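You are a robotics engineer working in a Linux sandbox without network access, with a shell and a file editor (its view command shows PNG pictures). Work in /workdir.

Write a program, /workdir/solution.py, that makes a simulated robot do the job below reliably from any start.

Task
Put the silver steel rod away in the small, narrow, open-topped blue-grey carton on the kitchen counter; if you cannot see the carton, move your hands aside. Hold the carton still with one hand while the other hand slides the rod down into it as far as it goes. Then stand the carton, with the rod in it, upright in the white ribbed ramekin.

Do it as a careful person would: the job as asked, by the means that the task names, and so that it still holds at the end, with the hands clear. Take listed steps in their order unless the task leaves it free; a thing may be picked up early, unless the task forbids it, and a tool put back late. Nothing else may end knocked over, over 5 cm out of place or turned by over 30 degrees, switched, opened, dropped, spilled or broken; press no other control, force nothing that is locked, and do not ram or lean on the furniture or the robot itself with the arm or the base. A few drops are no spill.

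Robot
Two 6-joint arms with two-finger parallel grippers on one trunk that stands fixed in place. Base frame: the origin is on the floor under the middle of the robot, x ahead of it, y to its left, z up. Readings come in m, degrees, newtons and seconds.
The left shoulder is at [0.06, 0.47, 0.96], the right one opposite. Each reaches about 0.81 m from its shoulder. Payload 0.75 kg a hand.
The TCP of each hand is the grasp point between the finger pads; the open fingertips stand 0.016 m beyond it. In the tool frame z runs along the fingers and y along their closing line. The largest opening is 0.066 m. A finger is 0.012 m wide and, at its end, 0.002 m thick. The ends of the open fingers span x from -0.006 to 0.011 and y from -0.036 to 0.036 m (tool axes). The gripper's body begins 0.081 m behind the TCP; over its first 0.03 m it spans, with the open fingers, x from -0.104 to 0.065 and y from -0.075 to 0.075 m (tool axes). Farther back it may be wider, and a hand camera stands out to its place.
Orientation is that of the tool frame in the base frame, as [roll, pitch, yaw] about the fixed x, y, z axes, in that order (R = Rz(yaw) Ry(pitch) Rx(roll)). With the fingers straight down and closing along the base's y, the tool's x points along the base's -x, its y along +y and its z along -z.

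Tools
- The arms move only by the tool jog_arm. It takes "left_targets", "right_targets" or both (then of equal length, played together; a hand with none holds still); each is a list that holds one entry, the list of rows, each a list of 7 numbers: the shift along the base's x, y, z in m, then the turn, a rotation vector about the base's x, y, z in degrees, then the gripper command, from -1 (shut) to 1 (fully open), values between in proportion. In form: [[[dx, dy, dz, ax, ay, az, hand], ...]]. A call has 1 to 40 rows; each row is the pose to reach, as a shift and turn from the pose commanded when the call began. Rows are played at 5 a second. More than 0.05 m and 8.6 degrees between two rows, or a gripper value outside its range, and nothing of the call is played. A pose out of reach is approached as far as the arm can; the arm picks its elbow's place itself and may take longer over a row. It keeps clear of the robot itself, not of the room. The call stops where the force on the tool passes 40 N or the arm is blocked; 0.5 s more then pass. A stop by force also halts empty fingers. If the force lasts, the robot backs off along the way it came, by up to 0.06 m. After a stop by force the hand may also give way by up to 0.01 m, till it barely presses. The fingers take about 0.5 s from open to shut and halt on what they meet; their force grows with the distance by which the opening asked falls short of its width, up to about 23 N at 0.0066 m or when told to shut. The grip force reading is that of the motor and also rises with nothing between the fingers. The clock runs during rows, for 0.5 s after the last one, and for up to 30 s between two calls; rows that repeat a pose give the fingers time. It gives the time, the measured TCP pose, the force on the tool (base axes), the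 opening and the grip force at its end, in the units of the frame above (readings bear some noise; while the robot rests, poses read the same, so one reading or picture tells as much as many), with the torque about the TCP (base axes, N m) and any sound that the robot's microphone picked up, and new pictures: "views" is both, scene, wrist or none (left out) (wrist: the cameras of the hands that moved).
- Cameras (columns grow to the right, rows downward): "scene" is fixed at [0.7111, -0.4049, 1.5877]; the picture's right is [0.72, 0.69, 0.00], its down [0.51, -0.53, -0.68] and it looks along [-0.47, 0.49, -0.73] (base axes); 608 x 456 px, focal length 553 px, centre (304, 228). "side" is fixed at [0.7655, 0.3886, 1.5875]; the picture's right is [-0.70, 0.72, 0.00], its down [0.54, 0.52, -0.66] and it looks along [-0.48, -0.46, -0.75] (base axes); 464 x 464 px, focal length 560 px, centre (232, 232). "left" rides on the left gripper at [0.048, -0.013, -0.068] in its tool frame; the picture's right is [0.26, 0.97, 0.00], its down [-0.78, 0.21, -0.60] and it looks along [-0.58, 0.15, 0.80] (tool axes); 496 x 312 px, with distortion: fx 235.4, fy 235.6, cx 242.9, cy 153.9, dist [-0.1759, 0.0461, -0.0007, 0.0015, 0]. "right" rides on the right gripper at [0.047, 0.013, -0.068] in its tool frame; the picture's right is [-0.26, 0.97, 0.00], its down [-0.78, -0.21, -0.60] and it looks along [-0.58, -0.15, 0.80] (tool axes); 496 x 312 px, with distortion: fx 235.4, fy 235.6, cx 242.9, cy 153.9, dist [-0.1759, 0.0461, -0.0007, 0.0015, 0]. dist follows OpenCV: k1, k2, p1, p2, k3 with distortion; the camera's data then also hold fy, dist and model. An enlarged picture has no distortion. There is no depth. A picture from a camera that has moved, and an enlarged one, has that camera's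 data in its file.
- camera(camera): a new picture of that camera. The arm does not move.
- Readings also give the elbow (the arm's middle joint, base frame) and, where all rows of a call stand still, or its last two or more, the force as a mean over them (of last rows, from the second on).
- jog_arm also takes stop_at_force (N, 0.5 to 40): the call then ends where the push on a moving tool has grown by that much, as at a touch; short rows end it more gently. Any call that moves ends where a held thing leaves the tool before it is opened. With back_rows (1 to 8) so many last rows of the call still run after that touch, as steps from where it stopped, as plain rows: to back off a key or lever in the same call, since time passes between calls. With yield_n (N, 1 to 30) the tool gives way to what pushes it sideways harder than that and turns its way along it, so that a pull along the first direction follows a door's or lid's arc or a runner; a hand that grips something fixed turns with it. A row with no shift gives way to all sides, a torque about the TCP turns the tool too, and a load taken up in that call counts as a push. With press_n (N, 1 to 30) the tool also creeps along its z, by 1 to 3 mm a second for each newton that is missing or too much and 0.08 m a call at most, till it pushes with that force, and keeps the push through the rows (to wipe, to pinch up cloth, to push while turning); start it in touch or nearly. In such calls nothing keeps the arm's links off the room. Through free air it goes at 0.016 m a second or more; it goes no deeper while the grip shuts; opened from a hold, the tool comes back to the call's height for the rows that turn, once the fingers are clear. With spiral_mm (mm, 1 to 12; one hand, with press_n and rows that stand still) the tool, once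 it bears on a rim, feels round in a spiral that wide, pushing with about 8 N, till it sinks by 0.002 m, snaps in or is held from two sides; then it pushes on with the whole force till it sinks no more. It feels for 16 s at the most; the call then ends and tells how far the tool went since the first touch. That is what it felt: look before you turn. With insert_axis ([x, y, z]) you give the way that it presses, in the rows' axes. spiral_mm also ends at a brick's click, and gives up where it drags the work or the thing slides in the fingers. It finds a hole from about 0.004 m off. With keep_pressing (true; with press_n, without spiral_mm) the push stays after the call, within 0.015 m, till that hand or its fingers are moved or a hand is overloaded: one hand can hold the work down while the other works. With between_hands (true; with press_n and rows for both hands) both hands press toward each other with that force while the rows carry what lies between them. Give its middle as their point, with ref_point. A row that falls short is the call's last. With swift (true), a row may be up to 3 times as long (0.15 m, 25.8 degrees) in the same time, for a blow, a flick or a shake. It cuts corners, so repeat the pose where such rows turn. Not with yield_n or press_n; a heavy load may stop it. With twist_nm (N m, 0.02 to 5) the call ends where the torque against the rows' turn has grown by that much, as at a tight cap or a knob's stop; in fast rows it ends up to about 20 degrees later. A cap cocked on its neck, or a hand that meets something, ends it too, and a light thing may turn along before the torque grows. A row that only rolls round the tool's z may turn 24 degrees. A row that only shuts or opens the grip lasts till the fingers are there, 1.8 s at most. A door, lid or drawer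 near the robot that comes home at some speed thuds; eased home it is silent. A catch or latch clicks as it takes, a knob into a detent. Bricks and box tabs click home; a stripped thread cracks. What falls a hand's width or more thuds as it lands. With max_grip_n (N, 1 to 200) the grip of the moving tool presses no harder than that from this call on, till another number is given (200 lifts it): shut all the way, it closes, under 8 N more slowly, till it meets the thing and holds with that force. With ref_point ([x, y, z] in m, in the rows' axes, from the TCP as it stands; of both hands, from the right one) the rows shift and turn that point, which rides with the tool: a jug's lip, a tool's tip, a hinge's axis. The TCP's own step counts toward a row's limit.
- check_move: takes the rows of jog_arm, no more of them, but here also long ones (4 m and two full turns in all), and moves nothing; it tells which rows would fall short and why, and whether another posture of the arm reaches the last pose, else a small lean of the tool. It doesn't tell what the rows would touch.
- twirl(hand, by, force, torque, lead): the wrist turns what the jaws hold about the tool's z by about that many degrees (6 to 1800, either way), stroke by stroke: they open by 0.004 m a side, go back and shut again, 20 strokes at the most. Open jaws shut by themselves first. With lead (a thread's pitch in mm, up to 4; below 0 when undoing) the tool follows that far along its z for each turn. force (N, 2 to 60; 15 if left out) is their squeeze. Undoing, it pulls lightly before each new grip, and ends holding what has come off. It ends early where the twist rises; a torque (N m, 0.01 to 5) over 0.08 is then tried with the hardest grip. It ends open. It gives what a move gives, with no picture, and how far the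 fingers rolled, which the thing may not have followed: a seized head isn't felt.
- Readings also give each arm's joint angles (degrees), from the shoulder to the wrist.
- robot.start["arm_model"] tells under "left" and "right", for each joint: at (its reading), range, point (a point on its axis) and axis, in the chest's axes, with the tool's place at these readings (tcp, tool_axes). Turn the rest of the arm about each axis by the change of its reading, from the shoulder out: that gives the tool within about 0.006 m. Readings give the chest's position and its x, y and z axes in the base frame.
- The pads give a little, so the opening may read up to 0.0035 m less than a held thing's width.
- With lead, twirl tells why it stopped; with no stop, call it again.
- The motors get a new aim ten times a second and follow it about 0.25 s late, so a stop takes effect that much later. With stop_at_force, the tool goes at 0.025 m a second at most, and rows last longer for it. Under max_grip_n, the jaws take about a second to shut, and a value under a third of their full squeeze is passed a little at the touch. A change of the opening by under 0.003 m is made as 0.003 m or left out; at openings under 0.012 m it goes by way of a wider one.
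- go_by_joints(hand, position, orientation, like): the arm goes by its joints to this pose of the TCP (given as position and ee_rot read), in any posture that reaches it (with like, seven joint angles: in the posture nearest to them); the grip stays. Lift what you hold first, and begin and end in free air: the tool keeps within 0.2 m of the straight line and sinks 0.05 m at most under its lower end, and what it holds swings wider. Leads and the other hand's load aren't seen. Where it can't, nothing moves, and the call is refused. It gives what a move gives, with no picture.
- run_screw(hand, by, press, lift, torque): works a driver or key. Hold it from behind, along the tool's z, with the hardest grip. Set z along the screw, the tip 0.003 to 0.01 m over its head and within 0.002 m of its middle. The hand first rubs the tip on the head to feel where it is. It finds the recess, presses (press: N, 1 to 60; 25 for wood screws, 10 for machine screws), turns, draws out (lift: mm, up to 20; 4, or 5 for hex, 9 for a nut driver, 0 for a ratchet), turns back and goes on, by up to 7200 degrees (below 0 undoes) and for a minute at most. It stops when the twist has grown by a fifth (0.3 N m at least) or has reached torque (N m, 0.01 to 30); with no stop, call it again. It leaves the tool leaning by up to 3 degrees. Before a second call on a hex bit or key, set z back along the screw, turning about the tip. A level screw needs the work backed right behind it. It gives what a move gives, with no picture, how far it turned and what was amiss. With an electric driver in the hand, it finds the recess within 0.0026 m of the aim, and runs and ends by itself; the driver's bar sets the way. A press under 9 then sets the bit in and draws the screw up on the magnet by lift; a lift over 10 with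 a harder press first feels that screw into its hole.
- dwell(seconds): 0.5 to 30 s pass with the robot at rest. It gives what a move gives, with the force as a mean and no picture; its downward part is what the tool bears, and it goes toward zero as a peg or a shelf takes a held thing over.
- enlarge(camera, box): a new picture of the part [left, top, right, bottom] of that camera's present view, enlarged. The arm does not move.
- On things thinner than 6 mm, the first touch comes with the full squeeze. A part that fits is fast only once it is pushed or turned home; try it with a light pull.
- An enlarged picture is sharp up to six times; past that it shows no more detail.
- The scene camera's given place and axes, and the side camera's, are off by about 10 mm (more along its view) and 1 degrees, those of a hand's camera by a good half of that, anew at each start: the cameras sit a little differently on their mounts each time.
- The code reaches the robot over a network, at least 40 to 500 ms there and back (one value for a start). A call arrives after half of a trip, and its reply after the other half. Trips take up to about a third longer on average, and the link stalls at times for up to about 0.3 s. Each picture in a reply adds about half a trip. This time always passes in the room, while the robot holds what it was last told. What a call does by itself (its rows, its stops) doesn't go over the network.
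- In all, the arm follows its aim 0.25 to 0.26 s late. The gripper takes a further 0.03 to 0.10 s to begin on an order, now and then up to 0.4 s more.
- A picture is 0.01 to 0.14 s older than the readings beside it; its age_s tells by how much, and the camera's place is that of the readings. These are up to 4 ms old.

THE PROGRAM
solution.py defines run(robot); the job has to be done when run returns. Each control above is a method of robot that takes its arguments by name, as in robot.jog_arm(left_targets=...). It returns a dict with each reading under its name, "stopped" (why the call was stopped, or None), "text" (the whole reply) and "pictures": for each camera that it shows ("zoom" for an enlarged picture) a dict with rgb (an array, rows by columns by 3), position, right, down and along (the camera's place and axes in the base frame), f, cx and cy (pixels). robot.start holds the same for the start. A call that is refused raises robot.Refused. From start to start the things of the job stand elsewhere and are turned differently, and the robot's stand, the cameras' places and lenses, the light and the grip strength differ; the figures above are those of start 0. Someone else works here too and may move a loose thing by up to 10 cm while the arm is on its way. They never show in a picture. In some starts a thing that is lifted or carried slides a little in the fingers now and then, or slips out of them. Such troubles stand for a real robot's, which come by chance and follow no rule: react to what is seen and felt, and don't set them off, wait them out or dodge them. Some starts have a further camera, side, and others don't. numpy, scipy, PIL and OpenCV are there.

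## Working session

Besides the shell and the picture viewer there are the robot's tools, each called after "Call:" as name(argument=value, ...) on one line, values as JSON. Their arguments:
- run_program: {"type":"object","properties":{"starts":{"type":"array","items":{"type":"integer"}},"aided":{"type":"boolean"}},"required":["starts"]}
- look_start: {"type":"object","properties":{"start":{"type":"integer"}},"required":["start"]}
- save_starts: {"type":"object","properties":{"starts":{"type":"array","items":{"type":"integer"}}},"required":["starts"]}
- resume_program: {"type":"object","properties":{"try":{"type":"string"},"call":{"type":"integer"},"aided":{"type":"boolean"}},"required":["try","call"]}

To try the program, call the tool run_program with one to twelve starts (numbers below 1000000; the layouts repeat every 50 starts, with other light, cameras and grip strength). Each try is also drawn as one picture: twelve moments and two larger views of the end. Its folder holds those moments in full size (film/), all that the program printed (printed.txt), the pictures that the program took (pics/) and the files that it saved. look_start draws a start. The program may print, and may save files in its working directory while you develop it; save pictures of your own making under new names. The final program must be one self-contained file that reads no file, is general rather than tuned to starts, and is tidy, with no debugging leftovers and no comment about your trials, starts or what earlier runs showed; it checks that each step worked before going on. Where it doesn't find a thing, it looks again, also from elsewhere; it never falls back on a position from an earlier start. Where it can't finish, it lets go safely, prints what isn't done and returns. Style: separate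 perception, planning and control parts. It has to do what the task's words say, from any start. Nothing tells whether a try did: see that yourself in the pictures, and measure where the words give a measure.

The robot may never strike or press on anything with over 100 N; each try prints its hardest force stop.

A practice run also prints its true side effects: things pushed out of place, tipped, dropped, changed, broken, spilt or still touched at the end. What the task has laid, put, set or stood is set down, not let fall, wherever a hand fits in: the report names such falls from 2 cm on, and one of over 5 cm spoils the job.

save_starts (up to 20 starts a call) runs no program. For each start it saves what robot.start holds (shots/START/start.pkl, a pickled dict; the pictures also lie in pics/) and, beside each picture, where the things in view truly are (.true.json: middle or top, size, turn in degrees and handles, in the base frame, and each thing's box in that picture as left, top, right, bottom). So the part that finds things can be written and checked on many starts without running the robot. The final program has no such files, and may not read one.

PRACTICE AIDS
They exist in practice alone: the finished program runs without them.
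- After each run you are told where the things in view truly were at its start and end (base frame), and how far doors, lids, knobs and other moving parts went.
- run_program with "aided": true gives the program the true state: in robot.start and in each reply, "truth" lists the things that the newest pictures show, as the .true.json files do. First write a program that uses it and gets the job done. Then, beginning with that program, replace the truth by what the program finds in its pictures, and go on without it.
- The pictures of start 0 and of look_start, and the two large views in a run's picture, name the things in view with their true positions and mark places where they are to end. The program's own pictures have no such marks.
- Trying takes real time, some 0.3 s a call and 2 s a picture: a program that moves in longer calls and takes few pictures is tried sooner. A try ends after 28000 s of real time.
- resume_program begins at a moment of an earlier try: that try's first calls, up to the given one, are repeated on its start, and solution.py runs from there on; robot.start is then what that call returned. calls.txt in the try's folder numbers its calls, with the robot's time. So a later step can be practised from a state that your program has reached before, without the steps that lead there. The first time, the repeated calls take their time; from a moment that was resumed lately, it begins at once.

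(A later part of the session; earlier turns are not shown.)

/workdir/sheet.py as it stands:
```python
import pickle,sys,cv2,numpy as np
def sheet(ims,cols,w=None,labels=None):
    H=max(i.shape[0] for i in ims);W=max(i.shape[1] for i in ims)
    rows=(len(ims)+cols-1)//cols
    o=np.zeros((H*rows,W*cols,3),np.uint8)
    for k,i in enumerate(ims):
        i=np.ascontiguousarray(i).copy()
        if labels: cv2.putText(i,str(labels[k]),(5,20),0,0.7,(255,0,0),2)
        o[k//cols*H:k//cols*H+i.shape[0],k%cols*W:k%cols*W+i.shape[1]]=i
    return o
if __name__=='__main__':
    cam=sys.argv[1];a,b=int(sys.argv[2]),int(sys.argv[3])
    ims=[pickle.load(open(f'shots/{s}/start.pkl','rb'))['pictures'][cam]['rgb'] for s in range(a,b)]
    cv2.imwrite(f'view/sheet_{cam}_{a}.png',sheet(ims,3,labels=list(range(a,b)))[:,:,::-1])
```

View /workdir/view/sheet_scene_0.png

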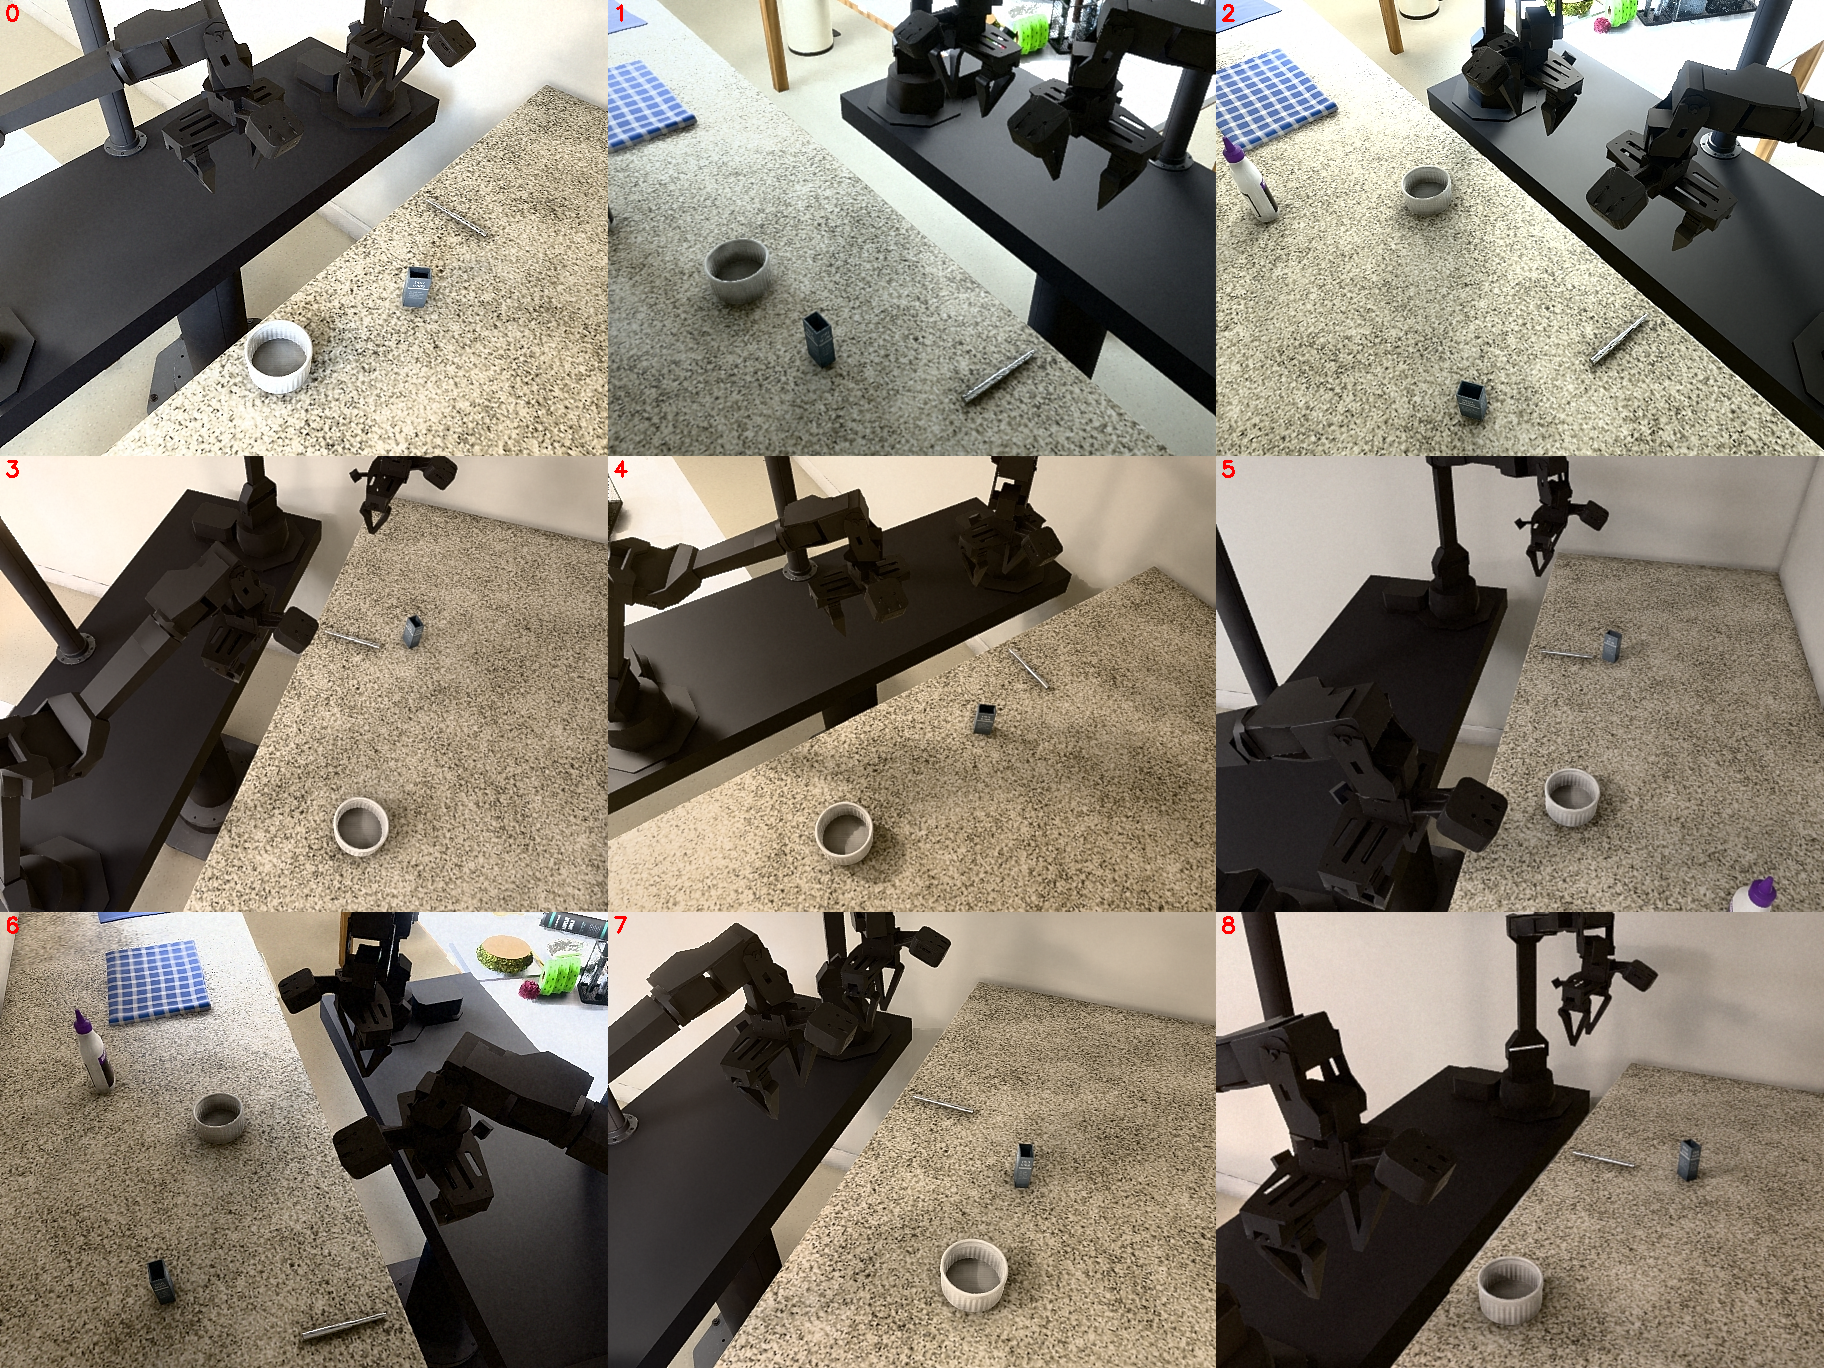

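View /workdir/view/sheet_scene_9.png

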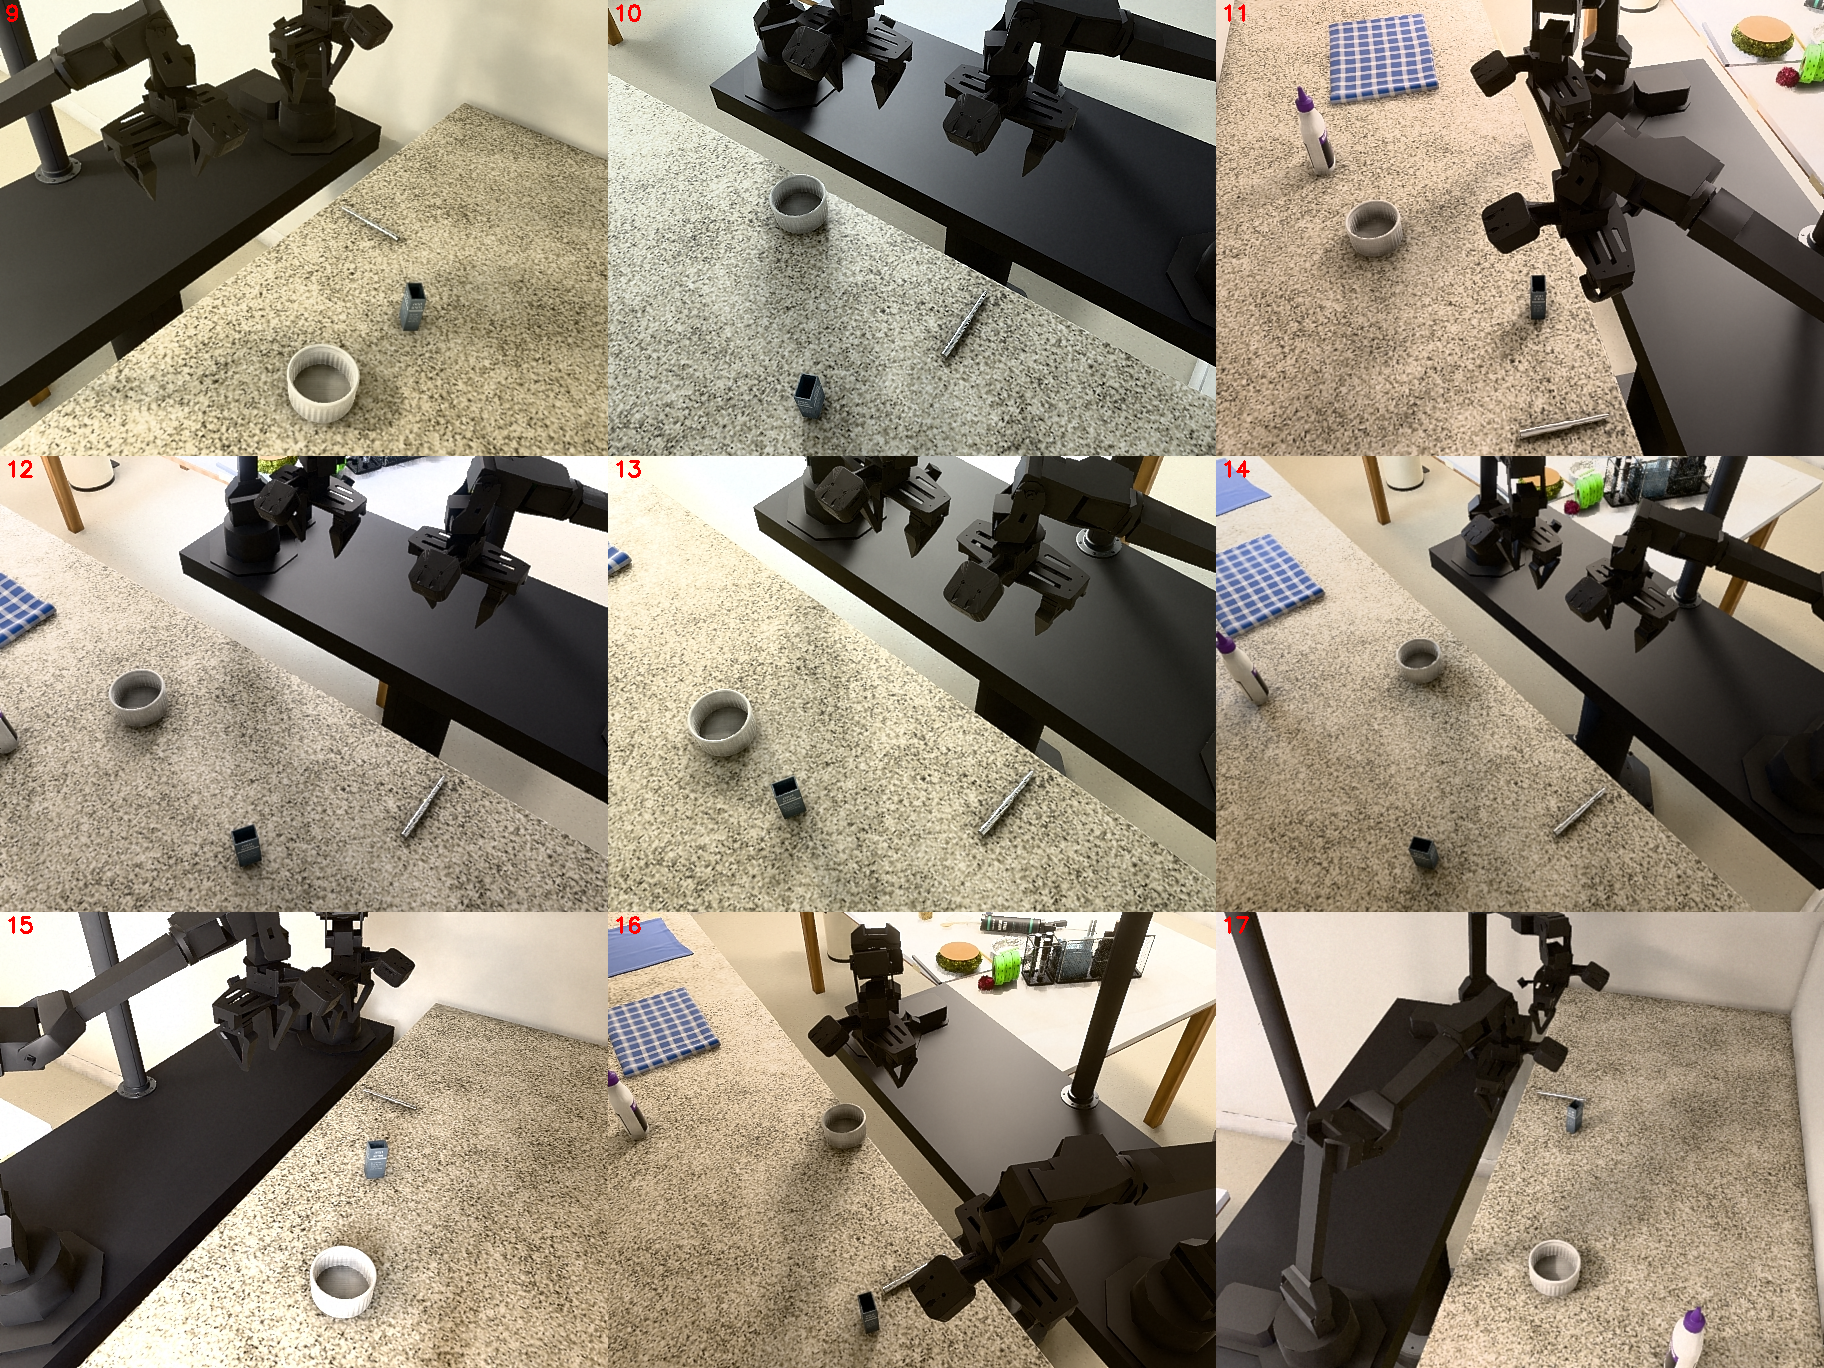

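View /workdir/view/sheet_left_0.png

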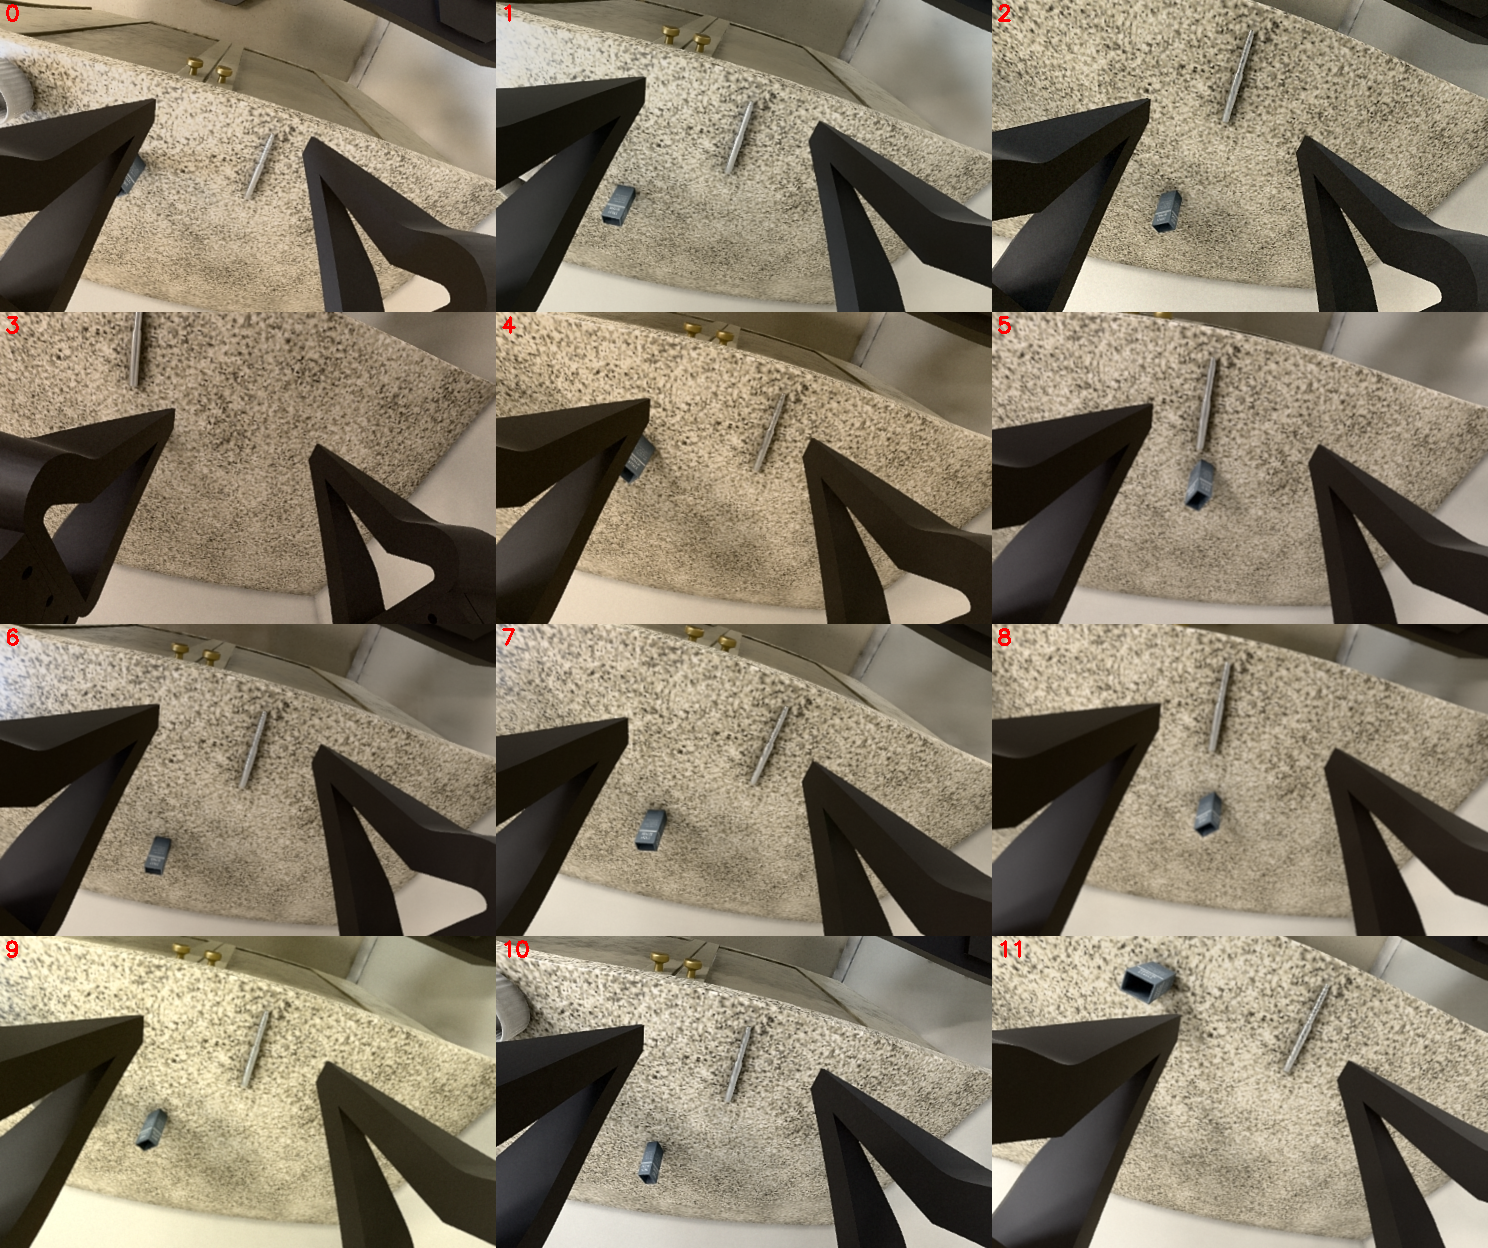

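```bash
cd /workdir; cat > solution.py <<'E'
import numpy as np, pickle, os, time, sys
from scipy.spatial.transform import Rotation as Rot
def pose(r,h):
    return np.array(r[h+'_position']), Rot.from_euler('xyz',r[h+'_ee_rot'],degrees=True).as_matrix()
def side(head,pitch):
    h,p=np.radians(head),np.radians(pitch)
    z=np.array([np.cos(h)*np.cos(p),np.sin(h)*np.cos(p),-np.sin(p)])
    y=np.array([-np.sin(h),np.cos(h),0])
    return np.column_stack([np.cross(y,z),y,z])
class A:
    def __init__(s,robot): s.robot=robot; s.r=robot.start; s.log=[]
    def go(s,h,p,R,g=1,step=0.03,**kw):
        p0,R0=pose(s.r,h)
        d=np.array(p)-p0; rv=Rot.from_matrix(R@R0.T).as_rotvec(degrees=True)
        n=int(max(1,np.ceil(np.linalg.norm(d)/step),np.ceil(np.linalg.norm(rv)/7)))
        rows=[[*(d*k/n),*(rv*k/n),g] for k in range(1,n+1)]
        s.r=s.robot.jog_arm(**{h+'_targets':[[[float(v) for v in r] for r in rows]]},**kw)
        p1,R1=pose(s.r,h)
        print(h,'t',s.r['time_s'],'err',np.round((p1-p)*1000,1),np.round(Rot.from_matrix(R1@R.T).as_rotvec(degrees=True),1),s.r['stopped'],s.r[h+'_ft_force'],s.r[h+'_joint angles'])
        s.log.append(s.r)
        return s.r
def run(robot):
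    print(os.getcwd(),os.listdir('.'),sys.version, [m for m in dir(robot) if m[0]!='_'])
    a=A(robot)
    tr={t['name']:t for t in robot.start['truth']} if isinstance(robot.start['truth'],list) else None
    print(robot.start['truth'])
    sc=robot.start['pictures']['scene']
    def px(c,p):
        d=np.array(p)-c['position']; z=d@c['along']
        return c['cx']+c['f']*(d@c['right'])/z, c['cy']+c['f']*(d@c['down'])/z
    for n,w in (('eyelet setter',50),('open eyelet setter carton',40),('ramekin',60)):
        u,v=px(sc,tr[n]['centre'])
        r=robot.enlarge(camera='scene',box=[int(u-w),int(v-w),int(u+w),int(v+w)])
        z=r['pictures']['zoom']; print(r['text'],{k:(v if k!='rgb' else v.shape) for k,v in z.items()}); a.log.append(r)
    c=np.array(tr['open eyelet setter carton']['centre']); yaw=tr['open eyelet setter carton']['yaw']%180
    R=side(yaw,25)
    p=c+[0,0,0.02]
    a.go('right',pose(a.r,'right')[0]+[0.03,-0.12,0],pose(a.r,'right')[1],views='both')
    print(a.r['text'])
    a.go('right',p-0.1*R[:,2]+[0,0,0.06],R,views='both')
    a.go('right',p-0.1*R[:,2]+[0,0,0.06],R)
    a.go('right',p-0.06*R[:,2],R,views='wrist')
    a.go('right',p-0.06*R[:,2],R)
    a.go('right',p,R,views='both')
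    a.go('right',p,R,views='both')
    r=robot.jog_arm(right_targets=[[[0,0,0,0,0,0,-1]]],max_grip_n=12,views='both');print(r['text']);a.log.append(r);a.r=r
    r=robot.enlarge(camera='right',box=[150,50,350,250]);a.log.append(r)
    z=r['pictures']['zoom']; print(r['text'],{k:(v if k!='rgb' else v.shape) for k,v in z.items()})
    r=robot.camera(camera='side');a.log.append(r);print(r['text'])
    pickle.dump(a.log,open('log.pkl','wb'))
E
```

```text
(no output)
```

Call:
run_program(starts=[0], aided=true)

```text
start 0: the program ran to its end; ended at 15 s after 13 calls; force stops 0; side effects: eyelet setters carton is still touched; picture: runs/003_start0/film.png
truly, at the start (base frame, m): eyelet setter middle [0.44, 0.25, 0.895], turned -90.0 degrees; open eyelet setter carton middle [0.49, 0.061, 0.925], turned -141.0 degrees; eyelet setters carton top [0.49, 0.061, 0.894], turned -141.0 degrees; ramekin middle [0.422, -0.155, 0.913], turned 138.0 degrees
truly, at the end (base frame, m): eyelet setter middle [0.44, 0.25, 0.895], turned -90.0 degrees; open eyelet setter carton middle [0.486, 0.066, 0.926], turned -138.0 degrees; eyelet setters carton top [0.487, 0.065, 0.895], turned -138.0 degrees; ramekin middle [0.422, -0.155, 0.913], turned 138.0 degrees
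 -0.2]
left_ft_torque: [-0.01, 0.12, -0.01]
left_gripper_width: 0.066
left_gripper_force: 0.1
left_joint angles: [49.7, 4.2, 0.0, 74.9, 0.0, 101.4, 49.6]
left_elbow: [0.1131, 0.408, 1.255]
right_position: [0.3082, -0.2062, 1.1058]
right_ee_rot: [-178.8, -1.2, -180.0]
right_ft_force: [9.6, 11.7, 8.0]
right_ft_torque: [-0.28, 0.15, -0.04]
right_gripper_width: 0.066
right_gripper_force: 0.0
right_joint angles: [46.7, 2.4, 0.0, 78.4, 0.1, 101.0, 46.6]
right_elbow: [0.1091, -0.4181, 1.2571]
right joints allow a turn about the tool's z of: [120.0, -220.0]
chest position: [0.0001, 0.0001, 0.9601]
chest axes: [[1.0, 0.0, 0.0], [0.0, 1.0, 0.0], [0.0, 0.0, 1.0]]
right t 5.5 err [-3.4 -4.9 11. ] [1.3 0.  1. ] None [0.0, 1.3, 4.3] [58.2, 13.7, 0.0, 95.1, -68.9, 17.3, 76.6]
right t 6.6 err [ 1.1 -1.  -6.2] [-0.6 -0.3  0.3] None [-4.9, -11.8, 0.7] [58.5, 16.1, 0.0, 94.5, -71.9, 18.5, 78.8]
right t 7.9 err [-4.6 -2.5  0.4] [-0.1  0.3  0.4] None [-8.6, -10.4, 4.5] [57.4, 26.8, 0.0, 92.0, -97.8, 16.4, 106.1]
right t 9.0 err [-0.1  0.8 -1.2] [0.2 0.1 0.2] None [-8.0, -10.7, 4.4] [57.1, 27.9, 0.0, 90.8, -98.8, 16.3, 107.1]
right t 10.4 err [ 1.4  1.6 -1.4] [-0.2 -0.2 -0.2] None [-9.3, -11.7, 5.3] [55.3, 39.6, 0.0, 75.0, -84.7, 15.1, 91.4]
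right t 11.5 err [ 1.7  1.9 -0.5] [ 0.4 -0.1 -0.2] None [2.6, 4.5, 0.5] [55.3, 39.6, 0.0, 75.0, -86.3, 15.0, 93.4]
time_s: 14.5
left_position: [0.302, 0.1846, 1.1116]
left_ee_rot: [179.5, -0.3, 179.9]
left_ft_force: [-1.1, -0.7, -0.1]
left_mean force: [0.03, 0.1, 0.25]
left_ft_torque: [0.0, 0.07, 0.0]
left_gripper_width: 0.066
left_gripper_force: 0.0
left_joint angles: [49.7, 4.2, 0.0, 74.9, 0.0, 101.4, 49.6]
left_elbow: [0.1131, 0.408, 1.255]
right_position: [0.4915, 0.0616, 0.941]
right_ee_rot: [-179.5, 64.8, -140.6]
right_ft_force: [-0.7, -0.8, 0.0]
right_mean force: [1.2, 2.77, 0.49]
right_ft_torque: [-0.01, -0.03, 0.09]
right_gripper_width: 0.0223
right_gripper_force: 10.3
right_joint angles: [55.2, 39.7, 0.0, 75.4, -85.9, 14.7, 92.5]
right_elbow: [0.195, -0.275, 1.153]
right joints allow a turn about the tool's z of: [80.0, -270.0]
chest position: [0.0001, 0.0001, 0.9601]
chest axes: [[1.0, 0.0, 0.0], [0.0, 1.0, 0.0], [0.0, 0.0, 1.0]]
1.45 times; it has an f, cx and cy of its own {'position': array([0.4199, 0.0202, 0.9268]), 'right': array([-0.5249,  0.82  ,  0.2285]), 'down': array([-0.0353, -0.2891,  0.9566]), 'along': array([0.8505, 0.494 , 0.1807]), 'f': 342.4, 'cx': 236.6, 'cy': 162.0, 'age_s': 0.042, 'rgb': (312, 496, 3)}
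taken
```

```bash
cd /workdir; ls -R runs/003_start0 | head -70; head -c 3500 runs/003_start0/printed.txt; cat runs/003_start0/calls.txt | cut -c1-200
```

```text
runs/003_start0:
calls.txt
film
film.png
log.pkl
pics
printed.txt
solution.py

runs/003_start0/film:
00_0s.png
01_2s.png
02_2s.png
03_6s.png
04_6s.png
05_10s.png
06_10s.png
07_11s.png
08_11s.png
09_15s.png
10_15s.png
11_15s.png

runs/003_start0/pics:
000_left.json
000_left.png
000_right.json
000_right.png
000_scene.json
000_scene.png
000_side.json
000_side.png
001_zoom.json
001_zoom.png
002_zoom.json
002_zoom.png
003_zoom.json
003_zoom.png
004_right.json
004_right.png
004_scene.json
004_scene.png
005_right.json
005_right.png
005_scene.json
005_scene.png
007_right.json
007_right.png
009_right.json
009_right.png
009_scene.json
009_scene.png
010_right.json
010_right.png
010_scene.json
010_scene.png
011_right.json
011_right.png
011_scene.json
011_scene.png
012_zoom.json
012_zoom.png
013_side.json
013_side.png
/workdir/runs/003_start0 ['.link', 'solution.py', 'printed.txt', 'pics'] 3.13.15 (main, Aug  5 2026, 12:25:43) [GCC 15.3.0] ['Refused', 'start']
[{'name': 'eyelet setter', 'centre': [0.44, 0.25, 0.895], 'size': [0.011, 0.011, 0.12], 'yaw': -90.0, 'tilt': 90, 'foot_top_z': [0.89, 0.901]}, {'name': 'open eyelet setter carton', 'centre': [0.49, 0.061, 0.925], 'size': [0.032, 0.022, 0.07], 'yaw': -141.0, 'tilt': 0, 'foot_top_z': [0.89, 0.96]}, {'name': 'eyelet setters carton', 'top': [0.49, 0.061, 0.894], 'size': [0.026, 0.016], 'yaw': -141.0}, {'name': 'ramekin', 'centre': [0.422, -0.155, 0.913], 'size': [0.09, 0.088, 0.046], 'yaw': 138.0, 'tilt': 0, 'foot_top_z': [0.89, 0.936]}]
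4.56 times; it has an f, cx and cy of its own {'position': array([ 0.7111, -0.4049,  1.5877]), 'right': array([0.7222, 0.6917, 0.    ]), 'down': array([ 0.5081, -0.5305, -0.6785]), 'along': array([-0.4693,  0.49  , -0.7346]), 'f': 2522.6, 'cx': -370.9, 'cy': 269.0, 'age_s': 0.084, 'rgb': (456, 608, 3)}
5.70 times; it has an f, cx and cy of its own {'position': array([ 0.7111, -0.4049,  1.5877]), 'right': array([0.7222, 0.6917, 0.    ]), 'down': array([ 0.5081, -0.5305, -0.6785]), 'along': array([-0.4693,  0.49  , -0.7346]), 'f': 3153.3, 'cx': -317.3, 'cy': -114.0, 'age_s': 0.098, 'rgb': (456, 608, 3)}
3.80 times; it has an f, cx and cy of its own {'position': array([ 0.7111, -0.4049,  1.5877]), 'right': array([0.7222, 0.6917, 0.    ]), 'down': array([ 0.5081, -0.5305, -0.6785]), 'along': array([-0.4693,  0.49  , -0.7346]), 'f': 2102.2, 'cx': 406.6, 'cy': -266.0, 'age_s': 0.102, 'rgb': (456, 608, 3)}
right t 2.5 err [ 1.7  3.6 -4.7] [-0.5  0.9  0. ] None [9.6, 11.7, 8.0] [46.7, 2.4, 0.0, 78.4, 0.1, 101.0, 46.6]
time_s: 2.5
left_position: [0.302, 0.1846, 1.1117]
left_ee_rot: [179.6, -0.3, 179.9]
left_ft_force: [0.2, 0.0, -0.2]
left_ft_torque: [-0.01, 0.12, -0.01]
left_gripper_width: 0.066
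left_gripper_force: 0.1
left_joint angles: [49.7, 4.2, 0.0, 74.9, 0.0, 101.4, 49.6]
left_elbow: [0.1131, 0.408, 1.255]
right_position: [0.3082, -0.2062, 1.1058]
right_ee_rot: [-178.8, -1.2, -180.0]
right_ft_force: [9.6, 11.7, 8.0]
right_ft_torque: [-0.28, 0.15, -0.04]
right_gripper_width: 0.066
right_gripper_force: 0.0
right_joint angles: [46.7, 2.4, 0.0, 78.4, 0.1, 101.0, 46.6]
right_elbow: [0.1091, -0.4181, 1.2571]
right joints allow a turn about the tool's z of: [120.0, -220.0]
chest position: [0.0001, 0.0001, 0.9601]
chest axes: [[1.0, 0.0, 0.0], [0.0, 1.0, 0.0], [0.0, 0.0, 1.0]]
right t 5.5 err [-3.4 -4.9 11. ] [1.3 0.  1. ] None [0.0, 1.3, 4.3] [58.2, 13.7, 0.0, 95.1, -68.9, 17.3, 76.6]
right t 6.6 err [ 1.1 -1.  -6.2] [-0.6 -0.3  0.3] None [-4.9, -11.8, 0.7] [58.5, 16.1, 0.0, 94.5, -71.9, 18.5, 78.8]
right t 7.9 err [-4.6 -2.5  0.4] [-0.1  0.3  0.4] None [-8.6, -10.4, 4.5] [57.4, 26.8, 0.0, 92.0, -97.8, 16.4, 106.1]
right t 9.0 err [-0.1  0.8 -1.2] [0.2 0.1 0.2] None [-8.0, -10.7, 4.4] [57.1, 27.9, 0.0, 90.8, -98.8, 16.3, 107.1]
right t 10.4 err [ 1.4  1.6 -1.4] [-0.2 -0.2 -0.2] None [-9.3, -11.7, 5.3] [55.3, 39.6, 0.0, 75.0, -84.7, 15.1, 91.4]
right t 11.5 err [ 1.7  1.9 -0.5] [ 0.4 -0.1 -0.2] None [2.6, 4.5, 0.5] [55.3, 39.6, 0.0, 75.0, -86.3, 15.0, 93.4]
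time_s: 14.5
left_position: [0.302, 0.1846, 1.1116]
left_ee_rot: [179.5, -0.3, 179.9]
left_ft_force: [-1.1, -0.7, -0.1]
left_mean force: [0.03, 0.1, 0.25]
left_ft_torque: [0.0, 0.07, 0.0]
left_gripper_width: 0.066
left_gripper_force: 0.0
left_joint angles: [49.7, 4.2, 0.0, 74.9, 0.0, 101.4, 49.6]
left_elbow: [0.1131, 0.401 0.1 s enlarge
2 0.4 s enlarge
3 0.7 s enlarge
4 2.5 s jog_arm
5 5.5 s jog_arm
6 6.6 s jog_arm
7 7.9 s jog_arm
8 9.0 s jog_arm
9 10.4 s jog_arm
10 11.5 s jog_arm
11 14.5 s jog_arm
12 14.9 s enlarge
13 15.2 s camera
```

View /workdir/runs/003_start0/film.png

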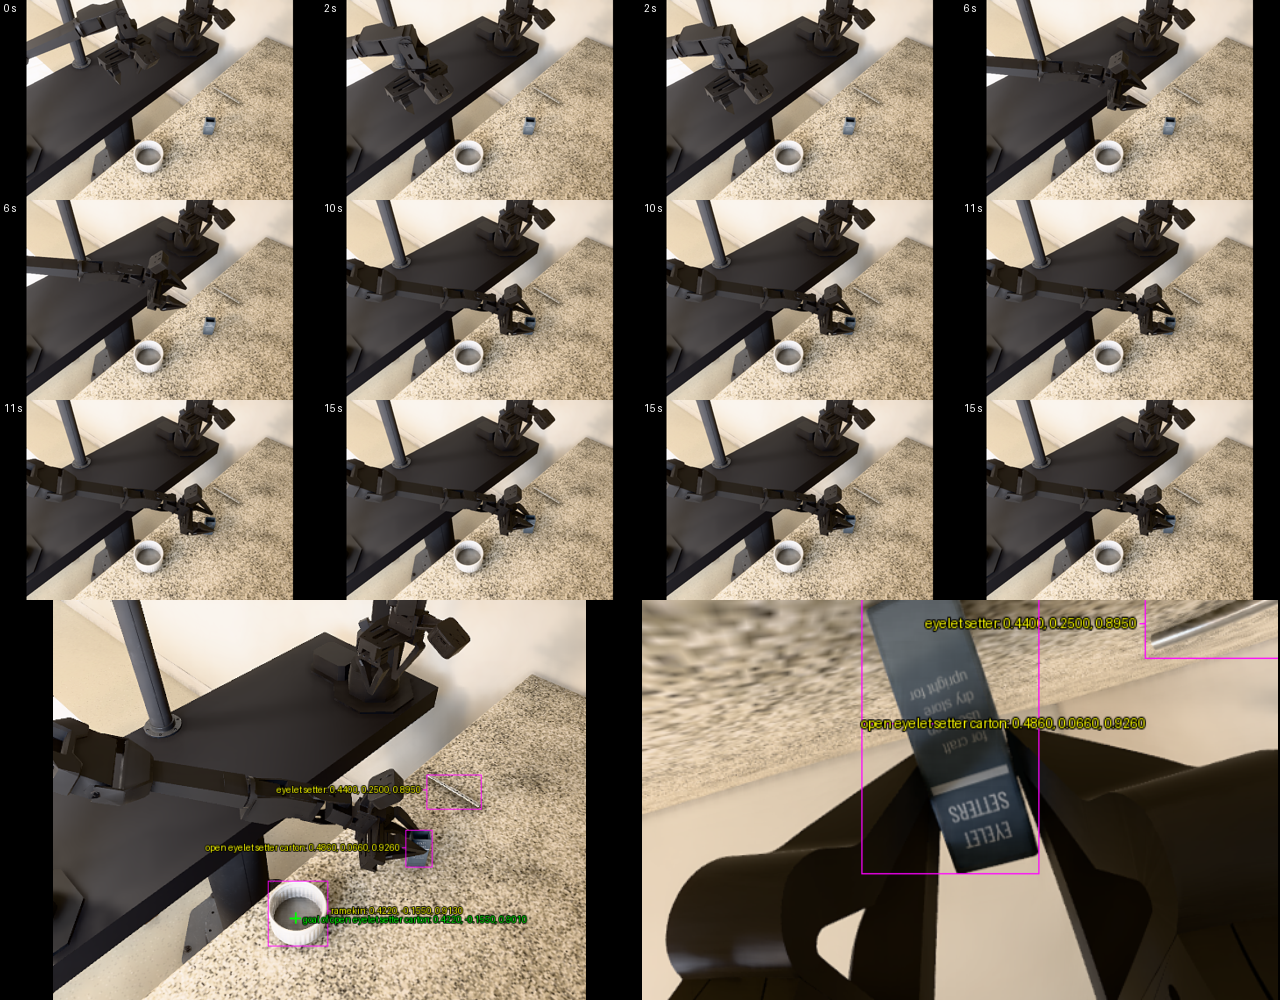

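```bash
cd /workdir; cat > mk.py <<'E'
import sys,cv2,numpy as np,os
from sheet import sheet
# usage: mk.py out cols files...
fs=sys.argv[3:]
ims=[cv2.imread(f)[:,:,::-1] for f in fs]
cv2.imwrite(sys.argv[1],sheet(ims,int(sys.argv[2]),labels=[os.path.basename(f)[:-4] for f in fs])[:,:,::-1])
E
P=runs/003_start0/pics; python3 mk.py view/a.png 3 $P/001_zoom.png $P/002_zoom.png $P/003_zoom.png $P/005_right.png $P/007_right.png $P/010_right.png $P/011_right.png $P/012_zoom.png $P/013_side.png
```

```text
(no output)
```

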